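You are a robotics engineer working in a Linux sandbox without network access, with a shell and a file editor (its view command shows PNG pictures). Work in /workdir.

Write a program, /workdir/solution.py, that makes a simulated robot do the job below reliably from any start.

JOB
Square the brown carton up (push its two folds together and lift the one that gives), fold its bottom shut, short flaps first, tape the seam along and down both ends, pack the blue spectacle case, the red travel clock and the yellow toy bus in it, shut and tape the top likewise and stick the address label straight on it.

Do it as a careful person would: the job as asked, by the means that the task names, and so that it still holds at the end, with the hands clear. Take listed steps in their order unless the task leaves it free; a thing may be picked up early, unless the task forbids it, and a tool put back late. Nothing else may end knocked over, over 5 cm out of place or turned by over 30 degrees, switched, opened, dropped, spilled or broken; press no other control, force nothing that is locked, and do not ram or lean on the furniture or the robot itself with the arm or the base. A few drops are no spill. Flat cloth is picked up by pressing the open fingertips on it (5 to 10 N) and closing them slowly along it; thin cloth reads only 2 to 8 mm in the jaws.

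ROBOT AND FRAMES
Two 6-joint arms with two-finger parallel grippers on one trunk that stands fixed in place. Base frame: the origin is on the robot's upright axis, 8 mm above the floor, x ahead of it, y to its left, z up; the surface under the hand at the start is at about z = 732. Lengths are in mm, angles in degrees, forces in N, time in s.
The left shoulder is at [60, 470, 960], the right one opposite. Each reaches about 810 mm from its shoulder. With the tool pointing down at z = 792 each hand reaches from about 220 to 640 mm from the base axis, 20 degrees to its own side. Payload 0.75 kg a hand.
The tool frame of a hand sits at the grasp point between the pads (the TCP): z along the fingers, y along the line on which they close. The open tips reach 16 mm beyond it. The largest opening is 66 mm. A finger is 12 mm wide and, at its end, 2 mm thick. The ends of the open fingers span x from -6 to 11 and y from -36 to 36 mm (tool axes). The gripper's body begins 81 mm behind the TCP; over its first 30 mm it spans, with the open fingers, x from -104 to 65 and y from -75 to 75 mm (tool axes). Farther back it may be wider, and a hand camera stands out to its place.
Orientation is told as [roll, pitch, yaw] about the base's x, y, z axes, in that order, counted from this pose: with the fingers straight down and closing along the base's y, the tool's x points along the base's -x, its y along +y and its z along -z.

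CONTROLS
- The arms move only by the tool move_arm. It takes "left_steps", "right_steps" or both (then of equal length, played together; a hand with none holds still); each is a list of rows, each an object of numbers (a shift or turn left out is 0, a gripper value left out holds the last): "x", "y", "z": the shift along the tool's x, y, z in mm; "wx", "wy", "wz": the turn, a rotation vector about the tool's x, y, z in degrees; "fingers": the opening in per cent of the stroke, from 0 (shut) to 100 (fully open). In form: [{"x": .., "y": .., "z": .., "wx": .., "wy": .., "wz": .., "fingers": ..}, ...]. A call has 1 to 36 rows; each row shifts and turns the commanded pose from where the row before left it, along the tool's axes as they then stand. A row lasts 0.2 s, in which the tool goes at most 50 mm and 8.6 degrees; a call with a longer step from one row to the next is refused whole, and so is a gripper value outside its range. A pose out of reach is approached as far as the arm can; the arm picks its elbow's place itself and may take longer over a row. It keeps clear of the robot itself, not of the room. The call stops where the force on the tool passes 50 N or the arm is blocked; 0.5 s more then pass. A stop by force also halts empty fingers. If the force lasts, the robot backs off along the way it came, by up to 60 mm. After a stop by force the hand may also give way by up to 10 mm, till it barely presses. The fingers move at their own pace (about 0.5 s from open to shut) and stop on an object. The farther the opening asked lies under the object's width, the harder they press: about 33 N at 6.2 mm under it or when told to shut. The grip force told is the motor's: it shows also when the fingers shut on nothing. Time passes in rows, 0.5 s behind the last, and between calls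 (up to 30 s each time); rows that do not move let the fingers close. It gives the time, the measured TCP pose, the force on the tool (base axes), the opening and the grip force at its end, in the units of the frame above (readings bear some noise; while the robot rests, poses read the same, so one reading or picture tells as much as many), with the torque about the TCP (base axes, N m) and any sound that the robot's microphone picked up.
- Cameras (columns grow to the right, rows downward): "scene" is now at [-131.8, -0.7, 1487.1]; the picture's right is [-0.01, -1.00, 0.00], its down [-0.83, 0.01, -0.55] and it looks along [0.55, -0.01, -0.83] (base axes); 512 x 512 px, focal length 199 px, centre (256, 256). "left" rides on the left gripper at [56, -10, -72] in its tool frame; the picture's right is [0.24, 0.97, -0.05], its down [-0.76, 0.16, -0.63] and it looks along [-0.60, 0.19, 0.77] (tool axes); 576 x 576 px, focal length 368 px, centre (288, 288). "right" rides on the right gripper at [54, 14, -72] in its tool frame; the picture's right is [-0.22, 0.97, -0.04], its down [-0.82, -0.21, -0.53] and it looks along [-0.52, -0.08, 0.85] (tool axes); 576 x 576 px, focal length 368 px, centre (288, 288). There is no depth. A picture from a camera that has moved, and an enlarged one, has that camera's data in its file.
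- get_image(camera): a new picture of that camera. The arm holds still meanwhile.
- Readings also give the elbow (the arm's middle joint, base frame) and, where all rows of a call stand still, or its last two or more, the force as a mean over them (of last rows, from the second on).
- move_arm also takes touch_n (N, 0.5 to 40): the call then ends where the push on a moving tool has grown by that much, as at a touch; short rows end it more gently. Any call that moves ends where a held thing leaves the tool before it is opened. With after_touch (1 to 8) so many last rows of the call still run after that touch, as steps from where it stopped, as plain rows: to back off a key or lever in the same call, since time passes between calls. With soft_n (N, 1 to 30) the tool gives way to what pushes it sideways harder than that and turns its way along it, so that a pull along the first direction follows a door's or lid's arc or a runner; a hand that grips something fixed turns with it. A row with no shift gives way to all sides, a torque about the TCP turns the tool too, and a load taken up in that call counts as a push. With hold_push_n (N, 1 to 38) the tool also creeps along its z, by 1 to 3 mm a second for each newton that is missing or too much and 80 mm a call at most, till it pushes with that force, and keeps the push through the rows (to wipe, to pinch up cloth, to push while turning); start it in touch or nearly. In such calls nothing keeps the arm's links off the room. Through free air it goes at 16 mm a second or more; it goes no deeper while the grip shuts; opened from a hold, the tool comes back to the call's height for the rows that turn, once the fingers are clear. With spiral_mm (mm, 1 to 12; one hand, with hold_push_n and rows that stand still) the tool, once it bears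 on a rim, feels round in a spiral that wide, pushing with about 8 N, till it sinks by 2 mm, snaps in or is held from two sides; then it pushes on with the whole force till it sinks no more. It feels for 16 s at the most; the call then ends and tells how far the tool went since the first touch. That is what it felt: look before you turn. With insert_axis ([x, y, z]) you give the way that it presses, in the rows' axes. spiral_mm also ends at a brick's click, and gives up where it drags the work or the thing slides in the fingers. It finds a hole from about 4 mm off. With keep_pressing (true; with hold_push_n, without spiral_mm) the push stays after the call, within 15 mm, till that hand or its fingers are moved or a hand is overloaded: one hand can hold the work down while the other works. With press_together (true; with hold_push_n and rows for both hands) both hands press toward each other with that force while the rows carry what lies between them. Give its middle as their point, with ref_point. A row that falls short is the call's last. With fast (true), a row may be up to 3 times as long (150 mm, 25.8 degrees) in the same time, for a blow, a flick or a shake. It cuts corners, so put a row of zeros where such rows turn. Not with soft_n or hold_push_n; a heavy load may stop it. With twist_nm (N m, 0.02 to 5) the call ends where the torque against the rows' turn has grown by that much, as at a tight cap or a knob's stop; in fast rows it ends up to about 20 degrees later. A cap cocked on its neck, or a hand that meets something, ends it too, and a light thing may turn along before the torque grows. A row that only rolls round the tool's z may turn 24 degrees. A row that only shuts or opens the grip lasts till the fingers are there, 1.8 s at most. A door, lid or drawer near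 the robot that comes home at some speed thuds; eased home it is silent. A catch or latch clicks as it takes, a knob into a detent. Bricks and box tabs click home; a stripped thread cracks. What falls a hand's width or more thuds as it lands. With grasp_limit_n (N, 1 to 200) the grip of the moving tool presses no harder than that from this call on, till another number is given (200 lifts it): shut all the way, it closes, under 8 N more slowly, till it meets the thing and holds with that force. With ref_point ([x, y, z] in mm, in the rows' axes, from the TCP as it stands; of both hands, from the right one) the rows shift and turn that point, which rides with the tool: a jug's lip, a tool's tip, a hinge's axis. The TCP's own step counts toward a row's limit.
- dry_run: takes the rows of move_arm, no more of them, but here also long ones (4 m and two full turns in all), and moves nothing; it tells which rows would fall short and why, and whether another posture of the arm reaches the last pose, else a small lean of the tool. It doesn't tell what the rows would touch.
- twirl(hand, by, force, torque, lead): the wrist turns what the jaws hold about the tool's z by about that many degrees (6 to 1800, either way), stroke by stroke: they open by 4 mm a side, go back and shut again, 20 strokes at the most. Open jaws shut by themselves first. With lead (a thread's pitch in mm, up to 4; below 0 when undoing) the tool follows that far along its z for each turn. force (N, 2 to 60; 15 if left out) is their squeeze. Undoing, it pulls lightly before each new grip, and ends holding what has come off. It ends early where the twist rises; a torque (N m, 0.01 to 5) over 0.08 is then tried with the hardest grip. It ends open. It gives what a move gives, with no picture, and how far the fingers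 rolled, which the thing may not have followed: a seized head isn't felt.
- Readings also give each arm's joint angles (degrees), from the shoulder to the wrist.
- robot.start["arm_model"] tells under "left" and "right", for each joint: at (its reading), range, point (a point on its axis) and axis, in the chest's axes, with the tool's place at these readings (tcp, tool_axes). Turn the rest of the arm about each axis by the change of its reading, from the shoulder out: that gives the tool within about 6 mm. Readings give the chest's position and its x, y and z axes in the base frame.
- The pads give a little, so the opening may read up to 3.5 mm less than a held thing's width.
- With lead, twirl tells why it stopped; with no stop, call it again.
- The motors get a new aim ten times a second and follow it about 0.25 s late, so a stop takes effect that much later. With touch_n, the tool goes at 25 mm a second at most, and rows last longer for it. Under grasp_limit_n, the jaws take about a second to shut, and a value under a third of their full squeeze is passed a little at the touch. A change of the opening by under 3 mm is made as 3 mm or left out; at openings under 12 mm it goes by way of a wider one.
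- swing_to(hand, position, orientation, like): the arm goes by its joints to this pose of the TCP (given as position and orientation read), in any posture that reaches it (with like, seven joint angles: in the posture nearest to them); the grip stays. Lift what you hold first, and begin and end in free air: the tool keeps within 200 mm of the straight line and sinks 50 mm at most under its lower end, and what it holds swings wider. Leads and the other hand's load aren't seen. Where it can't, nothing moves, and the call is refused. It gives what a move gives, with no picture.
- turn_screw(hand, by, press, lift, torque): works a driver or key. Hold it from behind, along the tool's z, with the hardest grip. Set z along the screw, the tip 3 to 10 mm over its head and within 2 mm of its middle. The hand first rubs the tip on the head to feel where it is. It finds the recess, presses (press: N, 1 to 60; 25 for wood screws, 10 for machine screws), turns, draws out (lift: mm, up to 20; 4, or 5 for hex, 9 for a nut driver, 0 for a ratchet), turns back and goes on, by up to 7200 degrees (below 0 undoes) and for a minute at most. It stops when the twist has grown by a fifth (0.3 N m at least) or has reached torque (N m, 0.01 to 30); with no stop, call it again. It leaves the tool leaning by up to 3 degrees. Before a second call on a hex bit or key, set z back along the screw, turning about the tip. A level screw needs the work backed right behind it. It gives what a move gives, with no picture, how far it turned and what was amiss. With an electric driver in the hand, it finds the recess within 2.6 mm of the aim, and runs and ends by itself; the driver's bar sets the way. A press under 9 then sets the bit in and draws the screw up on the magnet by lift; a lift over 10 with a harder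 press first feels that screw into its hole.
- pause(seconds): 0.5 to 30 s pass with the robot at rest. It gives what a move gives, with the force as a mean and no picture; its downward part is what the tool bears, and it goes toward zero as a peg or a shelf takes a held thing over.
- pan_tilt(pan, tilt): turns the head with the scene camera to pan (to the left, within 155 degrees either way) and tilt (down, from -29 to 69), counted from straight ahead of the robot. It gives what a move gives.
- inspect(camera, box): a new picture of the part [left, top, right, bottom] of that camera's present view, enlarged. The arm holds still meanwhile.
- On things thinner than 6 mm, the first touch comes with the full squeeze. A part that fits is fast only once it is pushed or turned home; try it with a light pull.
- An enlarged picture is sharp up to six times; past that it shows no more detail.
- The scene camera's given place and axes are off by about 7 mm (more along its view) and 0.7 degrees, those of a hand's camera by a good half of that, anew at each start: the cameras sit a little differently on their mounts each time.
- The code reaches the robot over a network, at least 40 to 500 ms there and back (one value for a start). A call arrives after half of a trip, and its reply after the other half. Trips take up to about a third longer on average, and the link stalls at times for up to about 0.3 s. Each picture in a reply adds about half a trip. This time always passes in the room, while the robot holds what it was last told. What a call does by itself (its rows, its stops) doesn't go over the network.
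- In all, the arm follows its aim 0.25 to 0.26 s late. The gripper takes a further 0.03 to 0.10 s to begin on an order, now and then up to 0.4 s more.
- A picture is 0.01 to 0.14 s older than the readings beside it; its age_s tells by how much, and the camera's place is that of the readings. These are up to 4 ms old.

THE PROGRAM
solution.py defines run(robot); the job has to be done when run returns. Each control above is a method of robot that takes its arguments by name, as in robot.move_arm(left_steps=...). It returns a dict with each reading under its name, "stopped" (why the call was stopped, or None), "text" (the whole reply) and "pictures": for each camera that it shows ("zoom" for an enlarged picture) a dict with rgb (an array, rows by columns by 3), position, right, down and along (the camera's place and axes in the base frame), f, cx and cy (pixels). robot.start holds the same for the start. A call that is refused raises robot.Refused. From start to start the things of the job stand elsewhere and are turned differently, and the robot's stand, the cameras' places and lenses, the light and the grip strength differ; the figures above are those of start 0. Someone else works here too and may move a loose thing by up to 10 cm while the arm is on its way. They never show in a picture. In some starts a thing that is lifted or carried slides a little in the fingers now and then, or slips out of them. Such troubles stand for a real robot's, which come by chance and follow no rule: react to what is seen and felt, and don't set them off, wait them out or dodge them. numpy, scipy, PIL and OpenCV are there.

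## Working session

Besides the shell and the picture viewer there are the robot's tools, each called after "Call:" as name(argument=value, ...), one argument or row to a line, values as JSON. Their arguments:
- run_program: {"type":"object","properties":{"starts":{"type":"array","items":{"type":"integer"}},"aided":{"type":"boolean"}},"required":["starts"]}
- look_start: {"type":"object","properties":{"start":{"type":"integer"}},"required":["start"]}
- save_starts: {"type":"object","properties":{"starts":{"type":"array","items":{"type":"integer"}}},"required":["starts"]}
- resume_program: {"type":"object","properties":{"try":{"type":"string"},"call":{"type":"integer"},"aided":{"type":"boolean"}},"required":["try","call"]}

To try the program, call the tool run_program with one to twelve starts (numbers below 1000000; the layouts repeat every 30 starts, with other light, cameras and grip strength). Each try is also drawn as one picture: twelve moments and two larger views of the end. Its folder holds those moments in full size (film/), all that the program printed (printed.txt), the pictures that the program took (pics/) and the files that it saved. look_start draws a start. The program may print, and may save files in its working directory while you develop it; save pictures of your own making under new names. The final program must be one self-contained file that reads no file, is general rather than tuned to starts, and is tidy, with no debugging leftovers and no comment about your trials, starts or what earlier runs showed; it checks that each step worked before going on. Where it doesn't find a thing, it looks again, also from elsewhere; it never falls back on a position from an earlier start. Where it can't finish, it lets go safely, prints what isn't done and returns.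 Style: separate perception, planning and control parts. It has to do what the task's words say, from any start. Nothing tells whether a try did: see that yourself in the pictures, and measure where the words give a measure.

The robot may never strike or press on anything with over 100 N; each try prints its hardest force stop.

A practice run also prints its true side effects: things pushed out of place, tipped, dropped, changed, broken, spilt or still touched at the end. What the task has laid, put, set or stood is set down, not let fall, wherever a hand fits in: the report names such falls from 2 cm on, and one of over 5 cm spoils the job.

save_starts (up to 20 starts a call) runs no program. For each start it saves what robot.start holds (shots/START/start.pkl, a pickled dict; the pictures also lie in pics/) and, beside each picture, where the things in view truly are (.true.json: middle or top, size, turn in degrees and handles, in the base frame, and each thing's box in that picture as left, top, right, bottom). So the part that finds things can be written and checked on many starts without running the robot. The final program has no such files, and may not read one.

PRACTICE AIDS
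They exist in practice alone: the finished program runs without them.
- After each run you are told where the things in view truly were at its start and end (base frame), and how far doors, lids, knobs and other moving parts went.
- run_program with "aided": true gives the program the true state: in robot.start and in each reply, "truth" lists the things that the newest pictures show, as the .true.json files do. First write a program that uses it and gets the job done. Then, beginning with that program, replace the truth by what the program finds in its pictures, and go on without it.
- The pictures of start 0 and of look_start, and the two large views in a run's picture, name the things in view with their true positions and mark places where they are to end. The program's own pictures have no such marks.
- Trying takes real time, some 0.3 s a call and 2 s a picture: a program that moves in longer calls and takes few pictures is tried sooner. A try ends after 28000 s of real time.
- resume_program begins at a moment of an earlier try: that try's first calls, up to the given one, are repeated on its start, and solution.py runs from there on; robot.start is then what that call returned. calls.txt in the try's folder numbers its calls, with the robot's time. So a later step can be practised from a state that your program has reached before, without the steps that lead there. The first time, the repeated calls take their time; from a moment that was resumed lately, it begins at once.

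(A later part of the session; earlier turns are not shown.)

View /workdir/tmp/m.png

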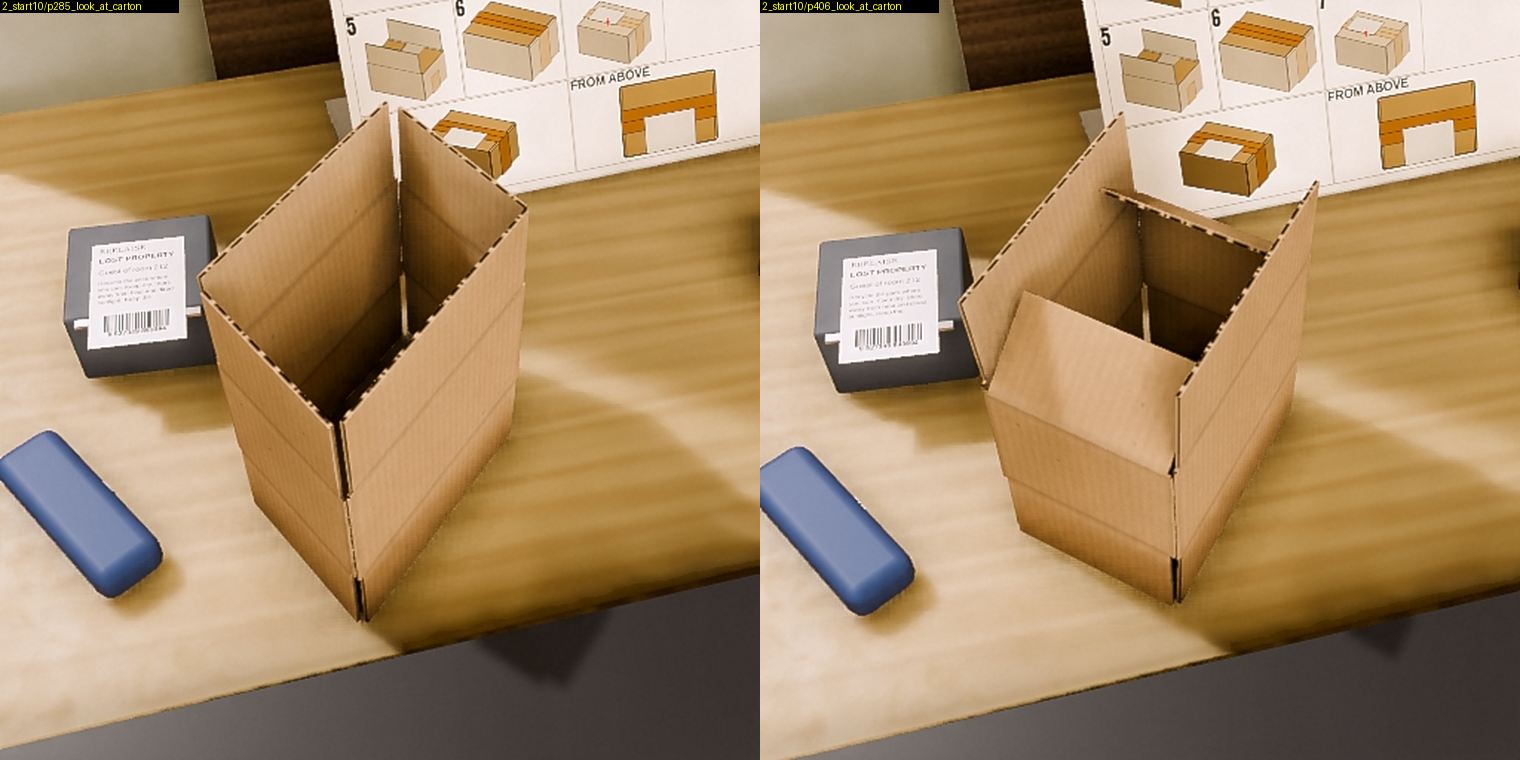

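```bash
cd /workdir; python3 - <<'E'
import glob,re
for f in sorted(glob.glob('runs/*/log.txt')):
    n=int(f[5:8])
    if n<85: continue
    s=open(f).read()
    if '== stand_up done' not in s: continue
    s=s.split('== stand_up done')[1].split('== shut_bottom')[0]
    cs=re.findall(r'corner ([\d.]+) \[(.*?)\]',s)
    P=re.findall(r'push_through L (\S+) sf(\S+) F(\S+) w(\d+) R (\S+) sf(\S+) F(\S+)',s.split('bend_flaps')[0])
    if not P: continue
    print(f[5:-8],cs[0][0],'->',[c[0]+'['+c[1].replace(' ','')+']' for c in cs[1:5:2]],len(P),' '.join(f'{eval(p[2])[2]}/{eval(p[6])[2]}' for p in P[-5:]))
E
```

```text
091_start1 79.3 -> ['89.8[-1,88,-1,92]', '87.5[45,89,50,92]'] 12 4/5 6/5 5/5 6/5 1/4
091_start10 74.8 -> ['86.2[-1,46,-9,40]', '87.2[-1,92,-9,51]'] 12 6/4 8/14 15/20 34/42 24/36
091_start13 73.7 -> ['88.2[-1,91,0,93]', '88.0[44,91,49,92]'] 11 4/3 7/4 8/5 7/5 2/3
091_start14 79.4 -> ['88.5[0,92,-2,91]', '87.5[46,93,50,92]'] 12 3/4 7/5 7/3 6/5 2/4
091_start16 73.7 -> ['87.8[0,91,-3,89]', '87.5[44,44,51,91]'] 12 2/4 6/3 6/4 6/5 3/4
091_start17 73.5 -> ['87.0[-1,95,0,93]', '87.0[43,90,51,92]'] 12 4/4 4/7 5/6 5/4 1/4
091_start2 77.0 -> ['88.2[2,92,-2,94]', '86.4[48,92,49,94]'] 9 5/6 7/5 7/4 5/4 2/2
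091_start4 76.2 -> ['87.1[-1,90,-2,90]', '87.3[45,89,49,92]'] 12 3/3 8/4 9/4 7/5 2/2
091_start7 74.3 -> ['88.0[0,91,-4,95]', '87.0[46,91,50,95]'] 14 7/10 8/10 10/4 6/4 2/2
091_start8 74.0 -> ['86.5[-1,20,-6,6]', '85.5[-1,17,-6,6]'] 12 4/4 0/14 1/6 1/3 0/3
103_start1 82.5 -> ['90.0[-2,87,-5,89]', '89.8[45,88,50,91]'] 12 3/4 5/5 6/5 6/5 2/3
103_start18 73.7 -> ['86.8[0,94,-5,93]', '87.0[45,84,49,92]'] 9 2/4 6/5 5/6 4/5 2/3
103_start19 78.6 -> ['89.3[-1,92,0,89]', '88.5[43,92,51,92]'] 12 3/3 6/3 7/5 6/4 4/3
103_start20 76.2 -> ['89.8[-2,85,-2,90]', '89.0[44,88,51,90]'] 9 4/6 7/11 12/14 5/5 2/1
103_start23 76.0 -> ['87.8[2,87,-2,89]', '88.2[44,89,50,90]'] 12 3/4 7/4 7/5 6/5 3/4
103_start24 73.5 -> ['87.0[0,90,-2,96]', '87.2[46,90,50,90]'] 14 6/2 10/3 14/3 7/3 4/2
103_start25 73.0 -> ['79.8[-1,32,-3,9]', '85.7[-1,32,-4,49]'] 12 4/5 3/13 6/21 23/9 15/6
103_start27 74.5 -> ['88.0[0,90,-3,87]', '88.2[45,-5,50,89]'] 12 2/4 7/4 8/4 6/4 2/2
103_start28 75.8 -> ['90.7[0,88,-4,84]', '90.0[0,93,-4,93]'] 12 3/5 5/5 6/4 6/5 2/2
103_start29 76.8 -> ['87.6[0,49,-1,97]', '87.2[1,102,-1,103]'] 12 5/3 6/14 11/19 6/41 2/40
103_start9 73.3 -> ['87.5[1,89,-2,88]', '87.2[46,89,49,92]'] 12 4/4 8/3 8/4 7/4 3/3
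112_start1 75.2 -> ['87.0[-2,111,-6,3]', '87.0[-1,94,-6,97]'] 12 4/3 6/5 6/4 7/4 2/4
112_start10 72.1 -> ['85.8[-2,43,-4,36]', '85.8[-3,45,-3,43]'] 15 11/15 10/12 18/21 41/44 33/35
112_start15 75.8 -> ['87.2[1,87,-3,86]', '88.2[47,87,50,89]'] 11 1/5 9/5 7/5 7/4 3/3
112_start17 73.6 -> ['86.3[-1,92,-2,89]', '87.0[43,91,51,93]'] 11 3/6 5/7 5/5 5/6 1/4
112_start18 74.2 -> ['87.0[2,96,-3,95]', '87.8[46,89,48,89]'] 12 2/5 5/5 6/5 4/6 3/4
112_start20 76.9 -> ['88.0[-3,88,-2,90]', '88.0[45,89,51,90]'] 11 4/8 8/12 14/18 6/5 1/1
112_start24 73.9 -> ['87.0[0,91,-1,94]', '86.8[45,90,50,90]'] 13 9/3 7/4 11/4 6/5 4/3
112_start25 73.0 -> ['83.5[-1,47,-4,8]', '86.1[-1,29,-4,42]'] 11 4/5 3/13 7/21 27/44 17/42
112_start27 76.0 -> ['88.3[-1,89,-2,89]', '88.2[45,87,50,89]'] 12 3/5 4/4 7/5 6/4 3/3
112_start29 77.7 -> ['87.3[0,47,-1,97]', '87.2[2,90,-3,97]'] 12 5/4 8/13 14/24 7/44 4/42
112_start5 74.2 -> ['86.2[0,72,-4,5]', '86.0[-1,74,-4,4]'] 12 2/4 1/15 4/24 1/1 0/2
112_start8 73.6 -> ['87.0[-1,91,-4,87]', '87.2[46,91,50,91]'] 11 6/5 7/5 7/4 5/3 3/3
```

```bash
cd /workdir; cat > tmp/x.py <<'E'
def trial_plan(carton, boxes, a, fx, fy, r=37.0):
    def ways(side):
        sign = SIDES[side]
        flap = Flap(carton, SHORT_FLAPS[side], 1); flap.radius = r
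        flap.hinge = flap.hinge.shifted(-sign * a * carton.base.R[:, 1])
        extra = sign * carton.base.R @ (fx, fy, 0)
        widths = [0] * 5 + [45] + [WIDEST] * 8
        for axes in over_short_flap(carton, side):
            closing = axes[:, 1] * np.sign(axes[:, 1] @ flap.hinge.R[:, 1])
            spots = flap.stroke((25, 50, 70, 80, 90, 102))
            spots = spots[:6] + [(s, p + extra) for s, p in spots[6:]] + [(flap.spot(60), NO_PUSH), (flap.hinge.at((0, 42, 80)), NO_PUSH)]
            yield [Goal(tip_pose(spot - closing * width / 2 - 6 * axes[:, 0], axes), width, push)
                   for (spot, push), width in zip(spots, widths)]
    return choose_ways(ways, boxes)

def trial(job):
    job.find_carton(job.scene.carton._replace(flaps=vec(0,45,0,45)), bend=100)
    for v in ((0,0,0),(0,0,4),(30,4,2),(30,4,4),(30,6,6),(0,0,7),(30,3,3,50.),(0,0,0)):
        carton = job.scene.carton
        plan = trial_plan(carton, job.scene.boxes(), *v)
        log('VARIANT', v, plan.slack)
        if not plan: continue
        ways = plan.option
        job.travel_both({side: way[0] for side, way in ways.items()})
        job.rig.move(step=9, **{side: way[1:6] for side, way in ways.items()})
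        for k in range(6, 10):
            job.rig.move(step=9, **{side: way[k] for side, way in ways.items()})
        job.rig.move(step=12, **{side: way[-2:] for side, way in ways.items()})
        job.park(*SIDES)
        job.find_carton(carton, bend=30)
E
python3 build.py trial 112_start10 310 tmp/x.py
```

```text
/workdir/runs/112_start10 []
```

```bash
cd /workdir; cat build.py; sed -n '308,312p' runs/112_start10/calls.txt | cut -c1-120
```

```text
"""build.py final | build.py step,step,... [RUN CHECKPOINT] [extra.py]"""
import sys,glob,zlib,base64,re
a=sys.argv[1:]; extra=''.join(open(x).read() for x in a if x.endswith('.py')); a=[x for x in a if not x.endswith('.py')]
s=''.join(open(f).read() for f in sorted(glob.glob('/workdir/src/[a-y]_*.py')))
if a[0]!='final':
    st=[]
    for g,cp in zip(a[1::2],a[2::2]):
        for d in sorted(glob.glob(f'/workdir/runs/{g}')):
            st.append(base64.b64encode(zlib.compress(open(f'{d}/cp_{cp}.pkl','rb').read())).decode())
            print(d,re.findall(f'== {cp} done (#\\d+)',open(d+'/log.txt').read()))
    s+=open('/workdir/src/z_dev.py').read()+extra+f'\nSTATE={st!r}\n'
    if ':' in a[0]:
        lo,hi=a[0].split(':'); s+=f'_N=[n for n,_ in Job.STEPS]\nDEV_STEPS=_N[_N.index({lo!r}) if {lo!r} else 0:_N.index({hi!r})+1 if {hi!r} else None]\n'
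    else: s+=f'DEV_STEPS={a[0].split(",")!r}\n'
open('/workdir/solution.py','w').write(s.rstrip()+'\n'); compile(s,'solution.py','exec')
308 607.9 s swing_to
309 612.5 s move_arm
310 613.3 s swing_to
311 613.4 s inspect
312 623.1 s move_arm
```

Call:
resume_program(
  try="112_start10",
  call=310,
  aided=true,
)

```text
start 10: the program ran to its end; ended at 880 s after 89 calls; force stops 1, the hardest at 59 N; side effects: none; picture: runs/113_start10/film.png
truly, at the start (base frame, mm): brown carton middle [402.0, -170.0, 748.0], turned -109.0 degrees; blue spectacle case middle [388.0, 142.0, 763.0], turned 30.0 degrees; brown carton inside top [359.0, -156.0, 819.0], turned -109.0 degrees; red travel clock middle [526.0, 250.0, 760.0], turned 143.0 degrees; yellow toy bus middle [367.0, 28.0, 766.0], turned 27.0 degrees; address label middle [551.0, 71.0, 821.0], turned -95.0 degrees; brown carton left wall middle [413.0, -137.0, 754.0], turned to 2.0 degrees (shut 90.0, open 0.0); brown carton left bottom flap middle [335.0, -110.0, 754.0], turned to 0.0 degrees (shut 90.0, open 0.0); brown carton front bottom flap middle [320.0, -142.0, 748.0], turned to 0.0 degrees (shut 90.0, open 0.0); brown carton back wall middle [357.0, -303.0, 756.0], turned to 178.0 degrees (shut 90.0, open 0.0); brown carton back bottom flap middle [275.0, -275.0, 756.0], turned to 0.0 degrees (shut 90.0, open 0.0); brown carton left top flap middle [491.0, -163.0, 754.0], turned to 0.0 degrees (shut 90.0, open 0.0); brown carton front top flap middle [483.0, -198.0, 748.0], turned to 0.0 degrees (shut 90.0, open 0.0); brown carton back top flap middle [438.0, -330.0, 756.0], turned to 0.0 degrees (shut 90.0, open 0.0); label feeder middle [577.0, 68.0, 783.0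], turned -95.0 degrees; red tape gun middle [456.0, -530.0, 775.0], turned -2.0 degrees
truly, at the end (base frame, mm): brown carton middle [352.0, -173.0, 867.0], turned -35.0 degrees; blue spectacle case middle [388.0, 142.0, 763.0], turned 30.0 degrees; brown carton inside top [394.0, -114.0, 912.0], turned -35.0 degrees; red travel clock middle [526.0, 250.0, 760.0], turned 143.0 degrees; yellow toy bus middle [360.0, 326.0, 766.0], turned -1.0 degrees; address label middle [551.0, 71.0, 821.0], turned -95.0 degrees; brown carton front bottom flap middle [352.0, -174.0, 954.0], turned to -1.4 degrees (shut 90.0, open 0.0); red tape gun middle [456.0, -530.0, 775.0], turned -2.0 degrees
truly, parts that move: brown carton left wall turns from 90 (shut) to 0 (open) degrees: 2 at the start, 2 to 135 on the way, 86.8 at the end; brown carton left bottom flap turns from 90 (shut) to 0 (open) degrees: 0 at the start, 0 to 96.9 on the way, 50.4 at the end; brown carton front bottom flap turns from 90 (shut) to 0 (open) degrees: 0 at the start, -10.1 to 0.1 on the way, -1.4 at the end; brown carton back wall turns from 90 (shut) to 0 (open) degrees: 178 at the start, 45 to 178 on the way, 93.2 at the end; brown carton back bottom flap turns from 90 (shut) to 0 (open) degrees: 0 at the start, -16.4 to 0 on the way, -4.2 at the end; brown carton left top flap turns from 90 (shut) to 0 (open) degrees: 0 at the start, 0 to 0 on the way, -0 at the end; brown carton front top flap turns from 90 (shut) to 0 (open) degrees: 0 at the start, -11.3 to 2.4 on the way, 1 at the end; brown carton back top flap turns from 90 (shut) to 0 (open) degrees: 0 at the start, 0 to 14.4 on the way, 1.8 at the end
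```

```bash
cd /workdir; bash dev/l.sh 113_start10 | sed 's/ w[0-9]*//g; s/ trial//' | grep -v 'carton q'
```

```text
## 113_start10
resumed at 310
#311 t=613 view rbf=42 [342,-156,867] -43 90
VARIANT (0,0,0) 1.0
#314 L [323,-34,940] sf[-1,0,-4] F[2,-4,2] R [468,-170,938] sf[2,-3,-2] F[0,0,3]
#315 L [322,-34,932] sf[-1,1,-9] F[1,0,6] R [469,-172,926] sf[3,-3,-3] F[2,1,10]
#316 L [323,-35,928] sf[-1,1,-11] F[-3,4,12] R [469,-171,923] sf[1,-2,-6] F[2,0,15]
#317 L [324,-36,925] sf[-1,1,-14] F[-2,2,16] R [469,-171,922] sf[0,-2,-11] F[-1,-2,16]
#318 L [325,-36,924] sf[-2,1,-20] F[-2,6,18] R [470,-170,921] sf[-1,-2,-18] F[-2,-2,22]
#319 L [326,-38,986] sf[1,0,-1] F[-2,4,-1] R [466,-171,987] sf[-1,2,-1] F[0,0,0]
#322 t=645 view rbf=42 [342,-159,867] -42 90
VARIANT (0,0,4) 1.0
#325 L [320,-38,944] sf[-2,1,-8] F[1,-3,4] R [468,-172,938] sf[3,-1,-2] F[0,0,2]
#326 L [319,-36,935] sf[-2,0,-12] F[-2,-1,9] R [470,-174,928] sf[2,0,-4] F[2,2,12]
#327 L [321,-37,930] sf[-2,0,-13] F[-5,0,12] R [470,-174,926] sf[1,1,-9] F[3,1,15]
#328 L [322,-38,927] sf[-2,-1,-17] F[-4,2,17] R [470,-173,924] sf[0,2,-13] F[2,0,19]
#329 L [325,-38,926] sf[-4,-1,-23] F[-4,6,19] R [471,-172,923] sf[-2,1,-20] F[0,0,26]
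#330 L [324,-41,986] sf[0,-1,0] F[-2,4,-1] R [466,-169,990] sf[0,0,-4] F[-1,-1,-1]
#333 t=677 view rbf=42 [343,-162,867] -40 90
VARIANT (30,4,2) 0.779295184534431
#336 L [300,-64,940] sf[-1,0,-4] F[1,-4,3] R [481,-156,935] sf[5,-3,1] F[0,0,2]
#337 L [302,-63,932] sf[-5,0,-8] F[-2,-2,5] R [480,-156,923] sf[7,-4,0] F[2,-2,6]
#338 L [304,-64,927] sf[-5,0,-10] F[-5,6,9] R [481,-156,922] sf[4,-3,-5] F[4,-2,13]
#339 L [305,-65,926] sf[-4,0,-15] F[-4,3,13] R [481,-156,921] sf[3,-2,-10] F[3,-1,16]
#340 L [306,-66,922] sf[-5,0,-19] F[-4,4,18] R [481,-155,920] sf[3,-3,-17] F[0,-3,20]
#341 L [303,-68,988] sf[1,0,-2] F[-1,4,-1] R [481,-156,985] sf[-1,1,1] F[-4,-2,-2]
#344 t=711 view rbf=42 [346,-167,867] -38 90
VARIANT (30,4,4) 0.8717402061780378
#347 L [299,-72,938] sf[-3,0,-5] F[2,-4,3] R [483,-156,939] sf[3,-2,-1] F[-1,0,4]
#348 L [304,-67,925] sf[-10,-3,-5] F[-1,-4,4] R [481,-156,924] sf[7,-2,2] F[3,1,4]
#349 L [308,-67,915] sf[-12,-6,-2] F[-3,2,3] R [480,-156,921] sf[6,-2,0] F[5,0,3]
#350 L [308,-68,914] sf[-11,-6,-7] F[-4,3,9] R [480,-156,917] sf[5,0,-3] F[3,0,12]
#351 L [308,-68,914] sf[-11,-5,-14] F[-7,7,15] R [480,-156,917] sf[5,0,-10] F[0,-3,17]
#352 L [300,-76,985] sf[1,-1,-3] F[-2,5,0] R [482,-155,988] sf[0,2,1] F[-4,-3,-2]
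#355 t=745 view rbf=46 [347,-171,867] -35 90
VARIANT (30,6,6) 0.6596689230444964
#358 L [294,-77,938] sf[-2,0,-5] F[1,-4,1] R [485,-155,940] sf[1,0,-2] F[1,0,2]
#359 L [317,-66,929] sf[-26,-10,-9] F[-1,0,2] R [480,-156,923] sf[9,-2,3] F[3,0,3]
#360 L [321,-65,915] sf[-28,-13,-2] F[0,0,4] R [476,-154,915] sf[10,-2,6] F[4,1,4]
#361 L [323,-66,908] sf[-28,-13,0] F[0,-1,4] R [474,-154,906] sf[11,-1,8] F[5,2,3]
#362 L [322,-65,898] sf[-28,-14,2] F[1,-3,4] R [473,-154,898] sf[11,0,9] F[2,2,3]
#363 L [298,-83,986] sf[1,2,-4] F[-2,4,-2] R [481,-152,989] sf[0,0,0] F[-4,-2,-2]
#366 t=779 view  [349,-174,867] -35 90
VARIANT (0,0,7) 1.0
#369 L [311,-55,940] sf[-1,0,-4] F[2,-4,0] R [471,-180,937] sf[0,-1,-1] F[0,0,1]
#370 L [323,-45,929] sf[-15,-9,-6] F[0,-3,1] R [470,-188,922] sf[3,6,2] F[1,2,2]
#371 L [326,-46,919] sf[-16,-10,-2] F[-1,-1,3] R [468,-188,914] sf[2,8,4] F[3,1,2]
#372 L [327,-45,912] sf[-16,-11,-1] F[-1,-1,7] R [468,-188,911] sf[1,8,0] F[3,0,10]
#373 L [328,-45,911] sf[-16,-11,-8] F[-2,1,12] R [469,-188,910] sf[1,8,-7] F[-1,2,17]
#374 L [315,-62,985] sf[0,3,0] F[-3,4,-2] R [466,-179,989] sf[-1,2,-3] F[0,0,-2]
#377 t=813 view  [351,-173,867] -35 90
VARIANT (30,3,3,50.0) 0.40614524787733863
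#380 L [304,-84,945] sf[1,1,-3] F[1,-5,0] R [480,-150,953] sf[2,0,-6] F[0,0,1]
#381 L [311,-84,927] sf[-6,0,-3] F[-1,-2,8] R [477,-149,934] sf[5,-2,-3] F[0,0,1]
#382 L [312,-84,925] sf[-5,-2,-9] F[-5,5,7] R [475,-147,927] sf[4,-2,-4] F[4,1,6]
#383 L [313,-85,922] sf[-5,-1,-14] F[-5,5,12] R [475,-147,926] sf[3,-1,-12] F[3,-1,12]
#384 L [314,-85,919] sf[-6,-1,-22] F[-8,11,16] R [475,-147,923] sf[3,-1,-20] F[1,-4,22]
#385 L [300,-84,984] sf[2,2,-2] F[-2,6,-2] R [485,-154,989] sf[0,2,0] F[-3,-3,-1]
#388 t=847 view fbf=-2 [352,-172,867] -36 90
VARIANT (0,0,0) 1.0
#391 L [314,-53,940] sf[0,2,-4] F[2,-4,0] R [474,-180,937] sf[-1,0,-1] F[1,0,0]
#392 L [313,-52,930] sf[-1,1,-7] F[2,-4,2] R [473,-181,924] sf[2,0,-1] F[1,1,2]
#393 L [315,-54,920] sf[-1,2,-3] F[-1,4,2] R [472,-179,917] sf[1,0,0] F[1,0,2]
#394 L [316,-55,919] sf[0,2,-8] F[-2,4,8] R [471,-179,914] sf[0,1,-3] F[2,0,12]
#395 L [316,-55,919] sf[0,2,-16] F[-3,5,13] R [472,-179,914] sf[0,1,-11] F[-1,-2,14]
#396 L [319,-57,987] sf[1,1,-1] F[-3,4,-1] R [469,-177,987] sf[-1,1,-1] F[0,0,-1]
#399 t=880 view  [352,-173,867] -35 90
== done #399 t=880
```

```bash
cd /workdir; python3 - <<'E'
import glob,re,collections
H=collections.defaultdict(list)
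for f in sorted(glob.glob('runs/*/log.txt')):
    n=int(f[5:8])
    if n<100 or n>112: continue
    s=open(f).read()
    parts=re.split(r'== (\w+) done',s)
    for body,name in zip(parts[::2],parts[1::2]+['last']):
        for st in re.split(r'view',body):
            P=re.findall(r'push_through L (\S+) sf(\S+) F(\S+) w(\d+) R (\S+) sf(\S+) F(\S+) w(\d+)',st)
            if P:
                kind='short' if max(int(p[3])+int(p[7]) for p in P)>60 else 'long'
                H[name,kind].append(min(min(eval(p[1])[2],eval(p[5])[2]) for p in P))
for k,v in H.items(): print(k,sorted(v))
E
sed -n 1,139p src/h_plan.py | sed -n '5,75p;118,139p'
```

```text
('only', 'short') [-11, -4]
('only', 'long') [-4, -3]
('shut_bottom', 'short') [-44, -41, -24, -16, -13, -13, -11, -10, -7, -7, -7, -7, -6, -5, -5, -5, -4, -4, -4, -3, -3, -3, -3, -2, -2, -2, -2]
('shut_bottom', 'long') [-4, -4, -3, -3, -3, -3, -3, -3, -3, -3, -3, -3, -3, -3, -3, -3, -2, -2, -2, -2, -2, -2, -2, -2, -2]
('spread_flaps', 'long') [-7, -6, -6, -6, -6, -5, -5, -5, -5, -5, -4, -4, -3]
('shut_top', 'short') [-6, -6, -5, -5, -5, -5, -4, -4, -4, -4, -4, -3, -3, -3, -3, -2]
('shut_top', 'long') [-17, -17, -16, -15, -13, -12, -9, -9, -8, -7, -7, -6, -6, -6, -6, -6, -6, -5, -5, -5, -5, -4, -4, -4, -4, -4, -4, -4, -3, -3, -3, -3, -3, -3, -3, -3, -3, -3, -3, -2, -2, -2, -2, -2, -2, -2, -2, -1, -1, -1]
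('last', 'short') [-43, -43, -40, -37, -37, -36, -35]
('last', 'long') [-6]
def around(*ranges):
    """All combinations of some values, each range given with its best value first; the best come first."""
    ranks = grid(*[np.arange(len(values)) for values in ranges])
    order = np.argsort(((ranks / np.maximum(ranks.max(0), 2)) ** 2).sum(1), kind='stable')
    return [tuple(values[k] for values, k in zip(ranges, rank)) for rank in ranks[order]]


def either_way(reach, step):
    return sorted(steps(reach, step), key=abs)


class Choice(namedtuple('Choice', 'option slack')):
    """An option with its slack: 1 or more is ample, at 0 or less it will not do and the choice is false."""

    def __bool__(self):
        return bool(self.slack > 0)

    @property
    def needed(self):
        """The option, where the job cannot go on without one."""
        if not self:
            raise Cramped('there is no room for the hands')
        return self.option


def best_of(options, slack):
    """The first option with ample slack. The more fair ones have been seen, the less will do."""
    best, fair = Choice(None, 0.0), 0
    for option in options:
        choice = Choice(option, slack(option))
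        best = max(best, choice, key=lambda each: each.slack)
        if best.slack * (1 + fair / 4) >= 1:
            break
        fair += bool(choice)
    return best


def least(slacks):
    """Make one slack of those that a generator yields, ending at the first that will not do."""
    def slack(option):
        lowest = 1.0
        for value in slacks(option):
            lowest = min(lowest, float(value))
            if lowest <= 0:
                break
        return lowest
    return slack


class Room:
    """What one arm, with its hand and its load, has to keep clear of."""

    def __init__(self, side, boxes, width=WIDEST, load=NO_LOAD):
        self.arm, self.blocks = Kinematics(side), Blocks(boxes)
        self.hand = np.vstack([hand_points(round(width))] + [edge_points(box.corners(), 35) for box in load.boxes])

    def gaps(self, q):
        tool, joints, _ = self.arm.chain(q)
        ends = link_box(joints[2], joints[3], 32).corners()
        forearm = np.linspace(ends[::2], ends[1::2], 8).reshape(-1, 3)
        return self.blocks.gaps(np.vstack([tool.at(self.hand), forearm]))

    def slack(self, way, gap=12.0):
        """1 or more where a way is well within reach and clear by the gap, 0 or less where it is not at all."""
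        angles = [self.arm.inverse(goal.pose) for goal in as_goals(way)]
        slack = min(map(self.arm.margin, angles)) / 12
        if slack <= 0 or np.abs(np.diff(angles, axis=0)).max(initial=0) > 170:
            return 0.0
        return min(slack, min(self.gaps(q).min() for q in angles) / gap)

    def choose(self, options, gap=12.0):
        raise Trouble(f'there is no free way for the {self.arm.side} hand')


def raised(side, pose, height):
    """A pose with the fingertips straight above another's, and the hand leaning as far as its reach asks."""
    arm, tip = Kinematics(side), pose.at(TIP) + height * UP
    outward = rot_z(heading(tip - arm.shoulder))
    poses = [tip_pose(tip, outward @ rot_y(-lean) @ outward.T @ pose.R) for lean in range(0, 25, 3)]
    return best_of(poses, lambda each: arm.margin(arm.inverse(each)) / 6).option or poses[0]


def choose_ways(ways, boxes, width=WIDEST):
    """For each hand the best of the ways that ways(side) yields."""
    chosen, slack = {}, 1.0
    for side in SIDES:
        choice = Room(side, boxes, width).choose(ways(side))
        if not choice:
            return choice
        chosen[side], slack = choice.option, min(slack, choice.slack)
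    return Choice(chosen, slack)
```

```bash
cd /workdir; cat > tmp/e.py <<'E'
import sys; sys.path.insert(0,'/workdir/dev')
from sub import *
sub('j_','''    """One free flap of the standing carton, to be bent inward (sense 1) or outward (-1) by a fingertip."""

    def __init__(self, carton, k, sense, along=0.0):
        self.hinge = carton._replace(corner=90).hinge(k).shifted(along * carton.base.R[:, 0])
''','''    """One free flap of the standing carton, to be bent inward (sense 1) or outward (-1) by a fingertip.

    The fingertip is so far along the hinge from its middle."""

    def __init__(self, carton, k, sense, along=0.0):
        self.hinge = carton._replace(corner=90).hinge(k) @ upright(along, 0, 0, 0)
''')
sub('j_','''                yield from long_strokes(carton, side, -sign * along)
''','''                yield from long_strokes(carton, side, -along)
''')
between('j_','def plan_short_flaps','def plan_one_short','''def plan_short_flaps(carton, boxes, pinching=SIDES):
    """Each hand folds its short flap in with one finger. One that is to pinch it ends astride of flap and wall.

    The open tube has sprung back askew, which would wedge the flaps: the fingers drag it square along its diagonal."""
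    def ways(side):
        flap, pinches = Flap(carton, SHORT_FLAPS[side], 1, askew * TOWARD_FOLD[side]), side in pinching
        depth, widths = PINCH_DEPTH if pinches else 4, pinches * np.array([0] * 5 + [45] + [WIDEST] * 7)
        spots, drag = flap.stroke((25, 50, 70, 85, 102 if askew else 92)), askew * flap.hinge.R @ (-6, 5, 0)
        spots[-3:] = [(spot, push + drag) for spot, push in spots[-3:]]
        spots += [(flap.hinge.at((-10 * askew, inside, height)), -down * UP) for inside, height, down in
                  ((37, -depth, 6), (34, -depth, 6), (42, 0, 0), (42, 80, 0))]
        for axes in over_short_flap(carton, side):
            closing = axes[:, 1] * np.sign(axes[:, 1] @ flap.hinge.R[:, 1])
            yield [Goal(tip_pose(spot - closing * width / 2 - 6 * axes[:, 0], axes), width, push)
                   for (spot, push), width in zip(spots, widths)]

    askew = not carton.under
    return choose_ways(ways, boxes)


''')
sub('j_','''PINCH_DEPTH = 27.0
''','''PINCH_DEPTH = 27.0
TOWARD_FOLD = {'left': 38, 'right': 26}
''')
E
python3 tmp/e.py; cd dev; cat > ../tmp/t.py <<'E'
import sys; sys.path.insert(0,'/workdir/dev')
from cp import *
j=load_job('112_start10','stand_up'); sc=j.scene; c=sc.carton
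for k in range(4): print(k,f0(c.base.R.T@c._replace(corner=90).hinge(k).R[:,0]))
S=[c._replace(base=b,corner=90.) for b in sites(sc.table)[:693]]
B=sc.fixtures()
ok=[s for s in S if least(lambda s:taping_slacks(sc,s,B))(s)>0.5 and plan_long_flaps(s,B).slack>0.5]
print(len(ok))
for l,r in ((0,0),(20,0),(30,0),(40,0),(0,15),(0,25),(0,35),(38,26)):
    lib.TOWARD_FOLD.update(left=l,right=r)
    v=np.array([plan_short_flaps(s,B).slack for s in ok]); w=np.array([plan_short_flaps(s,B,()).slack for s in ok]); print(l,r,(v>0).sum(),(v>0.5).sum(),(v>0.8).sum(),'|',(w>0).sum(),(w>0.5).sum())
E
OMP_NUM_THREADS=1 python3 ../tmp/t.py
```

```text
0 [1, 0, 0]
1 [0, 1, 0]
2 [-1, 0, 0]
3 [0, -1, 0]
186
0 0 146 139 136 | 137 124
20 0 146 139 136 | 120 106
30 0 146 137 131 | 112 99
40 0 144 132 125 | 102 89
0 15 126 123 115 | 117 105
0 25 118 107 97 | 109 91
0 35 104 95 83 | 97 80
38 26 115 101 87 | 82 62
```

```bash
cd /workdir; cat > tmp/e.py <<'E'
import sys; sys.path.insert(0,'/workdir/dev')
from sub import *
sub('j_',"TOWARD_FOLD = {'left': 38, 'right': 26}\n","TOWARD_FOLD = {'left': 40, 'right': 20}\n")
sub('q_','''                trails = {side: self.arms[side].shortfall @ unit(goal.push) for side, goal in goals.items()
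                          if norm(goal.push[:2]) > 0.2 * norm(goal.push)}
                slow = [side for side, trail in trails.items() if trail > 9 and efforts[side] < 2.1]
''','''                trails = {side: max(np.dot([unit(goal.push), -UP], self.arms[side].shortfall))
                          for side, goal in goals.items() if goal.push.any() and goal.push[2] > -HOLD}
                slow = [side for side, trail in trails.items() if trail > 9 and efforts[side] < 2.1
                        and abs(unit(goals[side].push)[2]) < 0.98]
''')
E
python3 tmp/e.py; bash dev/l.sh 112_start5 stand_up | grep 'view\|carton q\|PRINT\|!!\|==\|site' | grep -v 'heard: rip\|is_gone\|look<' | sed 's/^  carton q=\([0-9.]*\) len=[0-9]*/   q\1/' | head -120
```

```text
== stand_up done #106 t=277
#110 t=300 view bw=106 lw=74 rw=74 [305,-141,867] -46 90
   q0.31 [305,-140,866] yaw -45.8 corner 74.2 [-1,0,-1,-1]
#128 t=332 view lbf=5 rbf=71 [416,-263,867] -43 90
   q0.32 [414,-262,866] yaw -42.8 corner 86.2 [0,72,-4,5]
site [380,-110,-44]
#130 t=342 view bbf=-3 bw=94 lbf=5 lw=86 rbf=71 rw=86 [416,-263,867] -43 90
   q0.33 [414,-262,866] yaw -42.8 corner 86.2 [0,72,-4,5]
#138 t=361 view rbf=71 [328,-161,867] -45 90
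   q0.33 [326,-160,866] yaw -45 corner 86 [-1,74,-4,4]
#141 t=375 view bbf=-3 bw=94 lbf=5 lw=86 rbf=71 rw=86 [328,-161,867] -45 90
   q0.32 [326,-161,866] yaw -45 corner 86 [-1,74,-4,4]
#154 t=402 view rbf=71 [340,-172,867] -45 90
   q0.35 [338,-171,866] yaw -44.7 corner 86 [-2,72,-4,52]
PRINT Once more,since a short flap did not go in.
#157 t=418 view bbf=-3 bw=94 lbf=53 lw=86 rbf=71 rw=86 [340,-172,867] -45 90
   q0.34 [338,-171,866] yaw -44.7 corner 86 [-2,72,-4,52]
#172 t=448 view  [340,-171,867] -44 90
   q0.35 [338,-171,866] yaw -44 corner 87.2 [-1,86,-4,91]
#175 t=464 view bbf=-3 bw=93 lbf=88 lw=87 rbf=85 rw=87 [340,-171,867] -44 90
   q0.34 [338,-171,866] yaw -44 corner 87.2 [-1,86,-4,91]
#192 t=497 view fbf=46 [352,-172,867] -41 90
   q0.36 [351,-170,866] yaw -41 corner 86.7 [45,91,51,92]
== shut_bottom done #192 t=497
#200 t=527 view look_at_gun<see_gun_seat bbf=50 bw=93 fbf=46 lbf=89 rbf=90 rw=87 [352,-172,867] -41 90
#202 t=537 view bbf=50 bw=93 fbf=46 lbf=89 lw=87 rbf=90 [352,-172,867] -41 90
   q0.34 [351,-170,866] yaw -41 corner 86.7 [45,91,51,92]
#207 t=548 view look_at_gun<see_gun_seat bbf=90 bw=93 fbf=90 lbf=90 lw=87 rbf=90 rw=87 [353,-169,867] -42 90
#219 t=593 view look_at_gun<see_gun_seat bbf=90 bw=89 fbf=90 ftf=2 lbf=90 lw=91 rw=91 [350,-170,867] -42 90
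#223 t=606 view look_at_gun<see_gun_seat bbf=90 bw=89 fbf=90 lbf=90 lw=91 rw=91 [393,-185,867] -29 90
#226 !! move_arm  ['heard: snap']
#240 t=660 view  [391,-186,867] -28 90
   q0.42 [387,-184,866] yaw -27.5 corner 89.4 [90,90,90,90]
#241 t=660 view seam_is_taped<check_tape  [391,-186,867] -28 90
== tape_bottom done #241 t=660
#242 t=660 view  [391,-186,867] -28 90
   q0.42 [389,-185,866] yaw -27.3 corner 90.5 [90,90,90,90]
site [319,-17,-44]
#245 t=686 view bbf=90 bw=89 fbf=90 lbf=90 lw=91 rw=91 [391,-186,867] -28 90
   q0.43 [391,-186,866] yaw -27.1 corner 90.5 [90,90,90,90]
#261 t=722 view  [402,-90,891] -45 180
   q0.37 [398,-89,748] yaw -44.4 corner 89.5 [-1,-1,1,0]
site [395,-90,-44]
#264 t=746 view bbf=90 bw=89 fbf=90 lbf=90 lw=91 [402,-90,891] -45 180
   q0.37 [398,-89,748] yaw -44.4 corner 89.5 [-1,-1,1,0]
#280 t=787 view  [416,-79,891] -44 180
   q0.37 [411,-77,748] yaw -44 corner 89.3 [-1,-1,1,-1]
site [395,-90,-44]
#284 t=813 view bbf=90 bw=89 fbf=90 lbf=90 lw=91 [416,-79,891] -44 180
   q0.36 [412,-78,748] yaw -44 corner 89.3 [-1,-1,1,-1]
#301 t=854 view  [416,-78,891] -47 180
   q0.38 [412,-76,748] yaw -46.6 corner 89.3 [-1,-1,1,-1]
site [395,-90,-44]
#305 t=881 view bbf=90 bw=89 fbf=90 lbf=90 lw=91 [416,-78,891] -47 180
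   q0.37 [412,-76,748] yaw -46.6 corner 89.3 [-1,-1,1,-1]
#321 t=921 view  [416,-76,891] -46 180
   q0.37 [412,-74,748] yaw -45.3 corner 89.3 [-1,-1,1,-1]
PRINT Once more,since the carton has not come round.
#322 t=921 view  [416,-76,891] -46 180
   q0.36 [411,-74,748] yaw -45.3 corner 89.3 [0,0,0,0]
site [395,-90,-44]
#327 t=958 view bbf=90 bw=89 fbf=90 lbf=90 lw=91 [416,-76,891] -46 180
   q0.36 [412,-74,748] yaw -45.8 corner 89.3 [0,0,0,0]
#343 t=997 view  [416,-77,891] -47 180
   q0.37 [412,-76,748] yaw -47.2 corner 89.5 [0,0,0,-1]
site [395,-90,-44]
#347 t=1022 view bbf=90 bw=89 fbf=90 lbf=90 lw=91 [416,-77,891] -47 180
   q0.37 [412,-76,748] yaw -47.2 corner 89.5 [0,0,0,-1]
#364 t=1063 view  [411,-79,891] -43 180
   q0.36 [407,-78,748] yaw -43.3 corner 89.5 [0,0,0,-1]
site [395,-90,-44]
#367 t=1086 view bbf=90 bw=89 fbf=90 lbf=90 lw=91 [411,-79,891] -43 180
   q0.36 [407,-78,748] yaw -43.1 corner 89.5 [0,0,0,-1]
#383 t=1126 view  [413,-80,891] -43 180
   q0.37 [409,-79,748] yaw -43 corner 89.5 [-1,-1,1,-1]
PRINT Once more,since the carton has not come round.
#384 t=1126 view  [413,-80,891] -43 180
   q0.37 [409,-79,748] yaw -43 corner 89.5 [0,0,0,0]
site [395,-90,-44]
#387 t=1159 view bbf=90 bw=89 fbf=90 lbf=90 lw=91 [413,-80,891] -43 180
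   q0.37 [409,-79,748] yaw -43 corner 89.5 [0,0,0,0]
#403 t=1199 view  [414,-78,891] -44 180
   q0.37 [411,-77,748] yaw -43.6 corner 89.5 [-2,0,1,-1]
site [395,-90,-44]
#407 t=1222 view bbf=90 bw=89 fbf=90 lbf=90 lw=91 [414,-78,891] -44 180
   q0.37 [411,-77,748] yaw -43.6 corner 89.5 [-2,0,1,-1]
#423 t=1263 view  [413,-82,891] -43 180
   q0.36 [409,-80,748] yaw -43.2 corner 89.5 [0,-2,2,0]
site [395,-90,-44]
#426 t=1286 view bbf=90 bw=89 fbf=90 lbf=90 lw=91 [413,-82,891] -43 180
   q0.36 [409,-80,748] yaw -43.2 corner 89.5 [0,-2,2,0]
#441 t=1325 view  [448,-44,798] -43 90
   q0.34 [346,-147,800] yaw -42.1 corner 88.6 [1,-1,1,0]
== turn_over done #441 t=1325
#444 t=1347 view bbf=90 bw=89 fbf=90 lw=91 rw=91 [448,-44,798] -43 90
   q0.34 [346,-147,800] yaw -42.1 corner 88.6 [1,-1,1,0]
#457 t=1375 view btf=-34 [448,-51,798] -47 90
   q0.34 [339,-145,800] yaw -46.9 corner 88.7 [-34,-2,-46,0]
== spread_flaps done #457 t=1375
#465 t=1396 view bbf=90 btf=-34 bw=89 fbf=90 ftf=-44 lbf=90 lw=91 rw=91 [448,-51,798] -47 90
   q0.33 [339,-145,800] yaw -47.1 corner 88.7 [-34,-2,-46,0]
#476 t=1421 view btf=-33 [454,-52,798] -49 90
   q0.31 [344,-144,800] yaw -48.2 corner 89.1 [-34,-2,-46,0]
#477 t=1421 view is_packed<pack_item btf=-33 [454,-52,798] -49 90
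#485 t=1448 view bbf=90 btf=-33 bw=89 fbf=90 ftf=-44 lw=91 rbf=90 rw=91 [454,-52,798] -49 90
   q0.29 [343,-143,800] yaw -48.5 corner 89.1 [-34,-2,-46,0]
#496 t=1472 view btf=-34 [452,-52,798] -47 90
   q0.30 [342,-146,800] yaw -47 corner 88.6 [-34,-2,-46,0]
#497 t=1472 view is_packed<pack_item btf=-34 [452,-52,798] -47 90
#505 t=1494 view bbf=90 btf=-34 bw=89 fbf=90 ftf=-44 lw=91 rbf=90 rw=91 [452,-52,798] -47 90
   q0.29 [342,-146,800] yaw -47 corner 88.6 [-34,-2,-46,0]
#516 t=1519 view btf=-33 [452,-53,798] -47 90
   q0.31 [343,-147,800] yaw -47.2 corner 89 [-34,-2,-46,0]
#517 t=1519 view is_packed<pack_item btf=-33 [452,-53,798] -47 90
== pack done #517 t=1519
#520 t=1532 view btf=-33 bw=89 fbf=90 ftf=-44 lbf=90 lw=91 rbf=90 rw=91 [452,-53,798] -47 90
   q0.28 [343,-147,800] yaw -47 corner 89 [-34,-2,-46,0]
#537 t=1564 view btf=-33 [450,-53,798] -48 90
   q0.33 [340,-147,800] yaw -47.2 corner 88.5 [-33,60,-46,92]
#540 t=1579 view bbf=90 btf=-33 bw=89 fbf=90 ftf=-44 ltf=89 rbf=90 rtf=59 rw=91 [450,-53,798] -48 90
```

```bash
cd /workdir; bash dev/s.sh 112_start5 tape_bottom | sed -n '/^#245/,/^#280/p' | grep -v 'carton q' | cut -c1-120; echo; bash dev/s.sh 112_start17 tape_bottom | sed -n '1,/turn_over done/p' | tail -19 | cut -c1-120; sed -n '265,276p' runs/112_start5/calls.txt | tr '\n' ';'
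```

```text
#245 t=686 view [391,-186,867] -28 90
#246 squeeze L [285,-101,855] sf[2,0,-2] F[0,0,0] w0 R [517,-216,855] sf[-2,-2,-2] F[1,0,1] w0
#247 squeeze L [304,-109,853] sf[-1,0,0] F[-1,5,0] w0 R [503,-209,856] sf[-3,-1,-3] F[5,1,0] w0
#248 squeeze L [304,-109,854] sf[-1,1,-1] F[-7,7,0] w0 R [501,-210,857] sf[-2,0,-4] F[11,-3,0] w0
#249 squeeze L [304,-110,925] sf[-1,1,-6] F[-7,4,-1] w0 R [502,-211,921] sf[-2,1,-3] F[7,-4,-2] w0
#250 squeeze L [307,-24,921] sf[0,1,-3] F[-4,1,-1] w0 R [467,-177,922] sf[-1,0,-3] F[8,-4,-1] w0
#251 squeeze L [307,-24,872] sf[0,1,-1] F[-5,5,2] w0 R [467,-177,872] sf[-1,0,-1] F[6,-5,1] w0
#252 squeeze L [307,-23,868] sf[0,0,-2] F[-4,5,1] w0 R [467,-177,867] sf[-1,0,-1] F[5,-5,0] w0
#253 squeeze L [307,-23,862] sf[0,0,-1] F[-5,5,0] w0 R [467,-177,862] sf[-1,0,-2] F[5,-5,0] w0
#254 squeeze L [307,-24,859] sf[0,1,-3] F[-7,5,2] w0 R [468,-177,858] sf[-2,0,-2] F[6,-7,1] w0
#255 squeeze L [307,-24,854] sf[0,1,-3] F[-6,6,3] w0 R [468,-177,853] sf[-2,0,-3] F[7,-7,2] w0
#256 squeeze L [307,-24,849] sf[0,1,-3] F[-7,6,4] w0 R [469,-177,850] sf[-3,0,-4] F[7,-6,2] w0
#257 squeeze L [306,-23,850] sf[0,0,-1] F[0,-1,-2] w0 R [468,-177,851] sf[-2,0,-2] F[2,0,-1] w0
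#258 squeeze L [292,-12,907] sf[2,1,-1] F[0,0,-1] w0 R [484,-190,909] sf[-5,1,-3] F[1,1,-2] w0
#261 t=722 view  [402,-90,891] -45 180
site [395,-90,-44]
#264 t=746 view [402,-90,891] -45 180
#265 squeeze L [282,-22,815] sf[2,1,0] F[-2,2,1] w0 R [465,-202,815] sf[0,-2,1] F[-1,0,1] w0
#266 squeeze L [295,-34,816] sf[2,0,0] F[-1,2,1] w0 R [456,-190,818] sf[-3,-2,-3] F[3,0,-1] w0
#267 squeeze L [297,-36,816] sf[0,2,-1] F[-8,8,2] w0 R [457,-191,819] sf[-4,0,-4] F[10,-5,0] w0
#268 squeeze L [295,-38,927] sf[1,4,-5] F[-6,5,-1] w0 R [455,-192,924] sf[-2,1,-1] F[6,-6,-2] w0
#269 squeeze L [314,-15,925] sf[1,3,-2] F[-4,3,-1] w0 R [474,-170,924] sf[-1,1,-1] F[2,-5,-1] w0
#270 squeeze L [312,-14,844] sf[3,2,-2] F[-6,6,2] w0 R [473,-169,845] sf[-1,0,-2] F[4,-5,0] w0
#271 squeeze L [312,-15,839] sf[3,2,-1] F[-6,7,2] w0 R [473,-169,840] sf[-1,0,-2] F[6,-6,1] w0
#272 squeeze L [313,-15,834] sf[2,2,-1] F[-8,7,0] w0 R [473,-169,834] sf[-1,1,-1] F[5,-7,1] w0
#273 squeeze L [313,-16,829] sf[2,3,-1] F[-10,8,2] w0 R [474,-170,829] sf[-1,1,-1] F[6,-8,2] w0
#274 squeeze L [313,-16,823] sf[2,3,-1] F[-10,9,1] w0 R [473,-171,824] sf[-1,2,-1] F[6,-8,1] w0
#275 squeeze L [312,-16,819] sf[3,4,-1] F[-8,8,2] w0 R [473,-171,820] sf[-1,2,-2] F[5,-7,1] w0
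#276 squeeze L [315,-16,822] sf[0,3,-2] F[0,-1,-1] w0 R [476,-170,824] sf[-4,2,-3] F[3,-1,-2] w0
#277 squeeze L [302,-2,879] sf[1,2,-1] F[0,-1,-1] w0 R [487,-181,881] sf[-2,0,-3] F[0,0,-1] w0
#280 t=787 view  [416,-79,891] -44 180

found spectacle case ([406,324,770],-113,np.float64(1.28))
site [395,-90,-44]
#223 t=617 view [393,-86,895] -44 180
  carton q=0.34 len=2577 [395,-93,754] yaw -44 corner 92.8 [4,1,1,-1]
#224 squeeze L [277,-25,821] sf[0,1,0] F[0,1,1] w0 R [460,-205,823] sf[1,0,-1] F[0,0,0] w0
#225 squeeze L [289,-38,822] sf[2,1,-1] F[-1,0,1] w0 R [448,-193,825] sf[0,1,-3] F[3,1,-1] w0
#226 squeeze L [290,-40,822] sf[0,4,-1] F[-8,9,1] w0 R [449,-193,825] sf[-1,1,-3] F[8,-6,0] w0
#227 squeeze L [289,-39,878] sf[1,3,-2] F[-4,4,-2] w0 R [446,-194,878] sf[2,1,-1] F[5,-6,-2] w0
#228 squeeze L [316,-15,880] sf[-1,3,-3] F[-4,3,-2] w0 R [470,-172,877] sf[2,3,0] F[2,-6,0] w0
#229 squeeze L [315,-14,850] sf[0,1,-1] F[-5,5,1] w0 R [471,-170,851] sf[1,2,-2] F[6,-6,0] w0
#230 squeeze L [315,-15,845] sf[0,2,-1] F[-6,6,0] w0 R [471,-170,846] sf[1,1,-2] F[6,-6,0] w0
#231 squeeze L [315,-14,839] sf[1,1,0] F[-6,6,2] w0 R [470,-170,841] sf[2,2,-1] F[5,-4,0] w0
#232 squeeze L [316,-14,835] sf[-1,1,-1] F[-9,8,2] w0 R [471,-171,836] sf[1,2,-2] F[6,-7,1] w0
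#233 squeeze L [317,-17,835] sf[-2,4,-6] F[-9,9,4] w0 R [473,-171,835] sf[-1,2,-6] F[6,-8,5] w0
#234 squeeze L [316,-16,835] sf[-1,4,-3] F[1,-1,-2] w0 R [472,-173,834] sf[0,4,-2] F[2,-1,-2] w0
#235 squeeze L [301,-1,884] sf[1,1,0] F[0,0,0] w0 R [485,-183,886] sf[1,2,-2] F[-1,-1,-1] w0
#238 t=652 view  [441,-40,802] -43 90
  carton q=0.30 len=3336 [346,-150,806] yaw -42.7 corner 91.1 [-1,2,3,-2]
== turn_over done #238 t=652
265 750.2 s move_arm;266 751.8 s move_arm;267 753.6 s move_arm;268 758.8 s move_arm;269 760.4 s move_arm;270 765.4 s move_arm;271 766.5 s move_arm;272 767.7 s move_arm;273 768.9 s move_arm;274 770.0 s move_arm;275 771.2 s move_arm;276 773.2 s move_arm;
```

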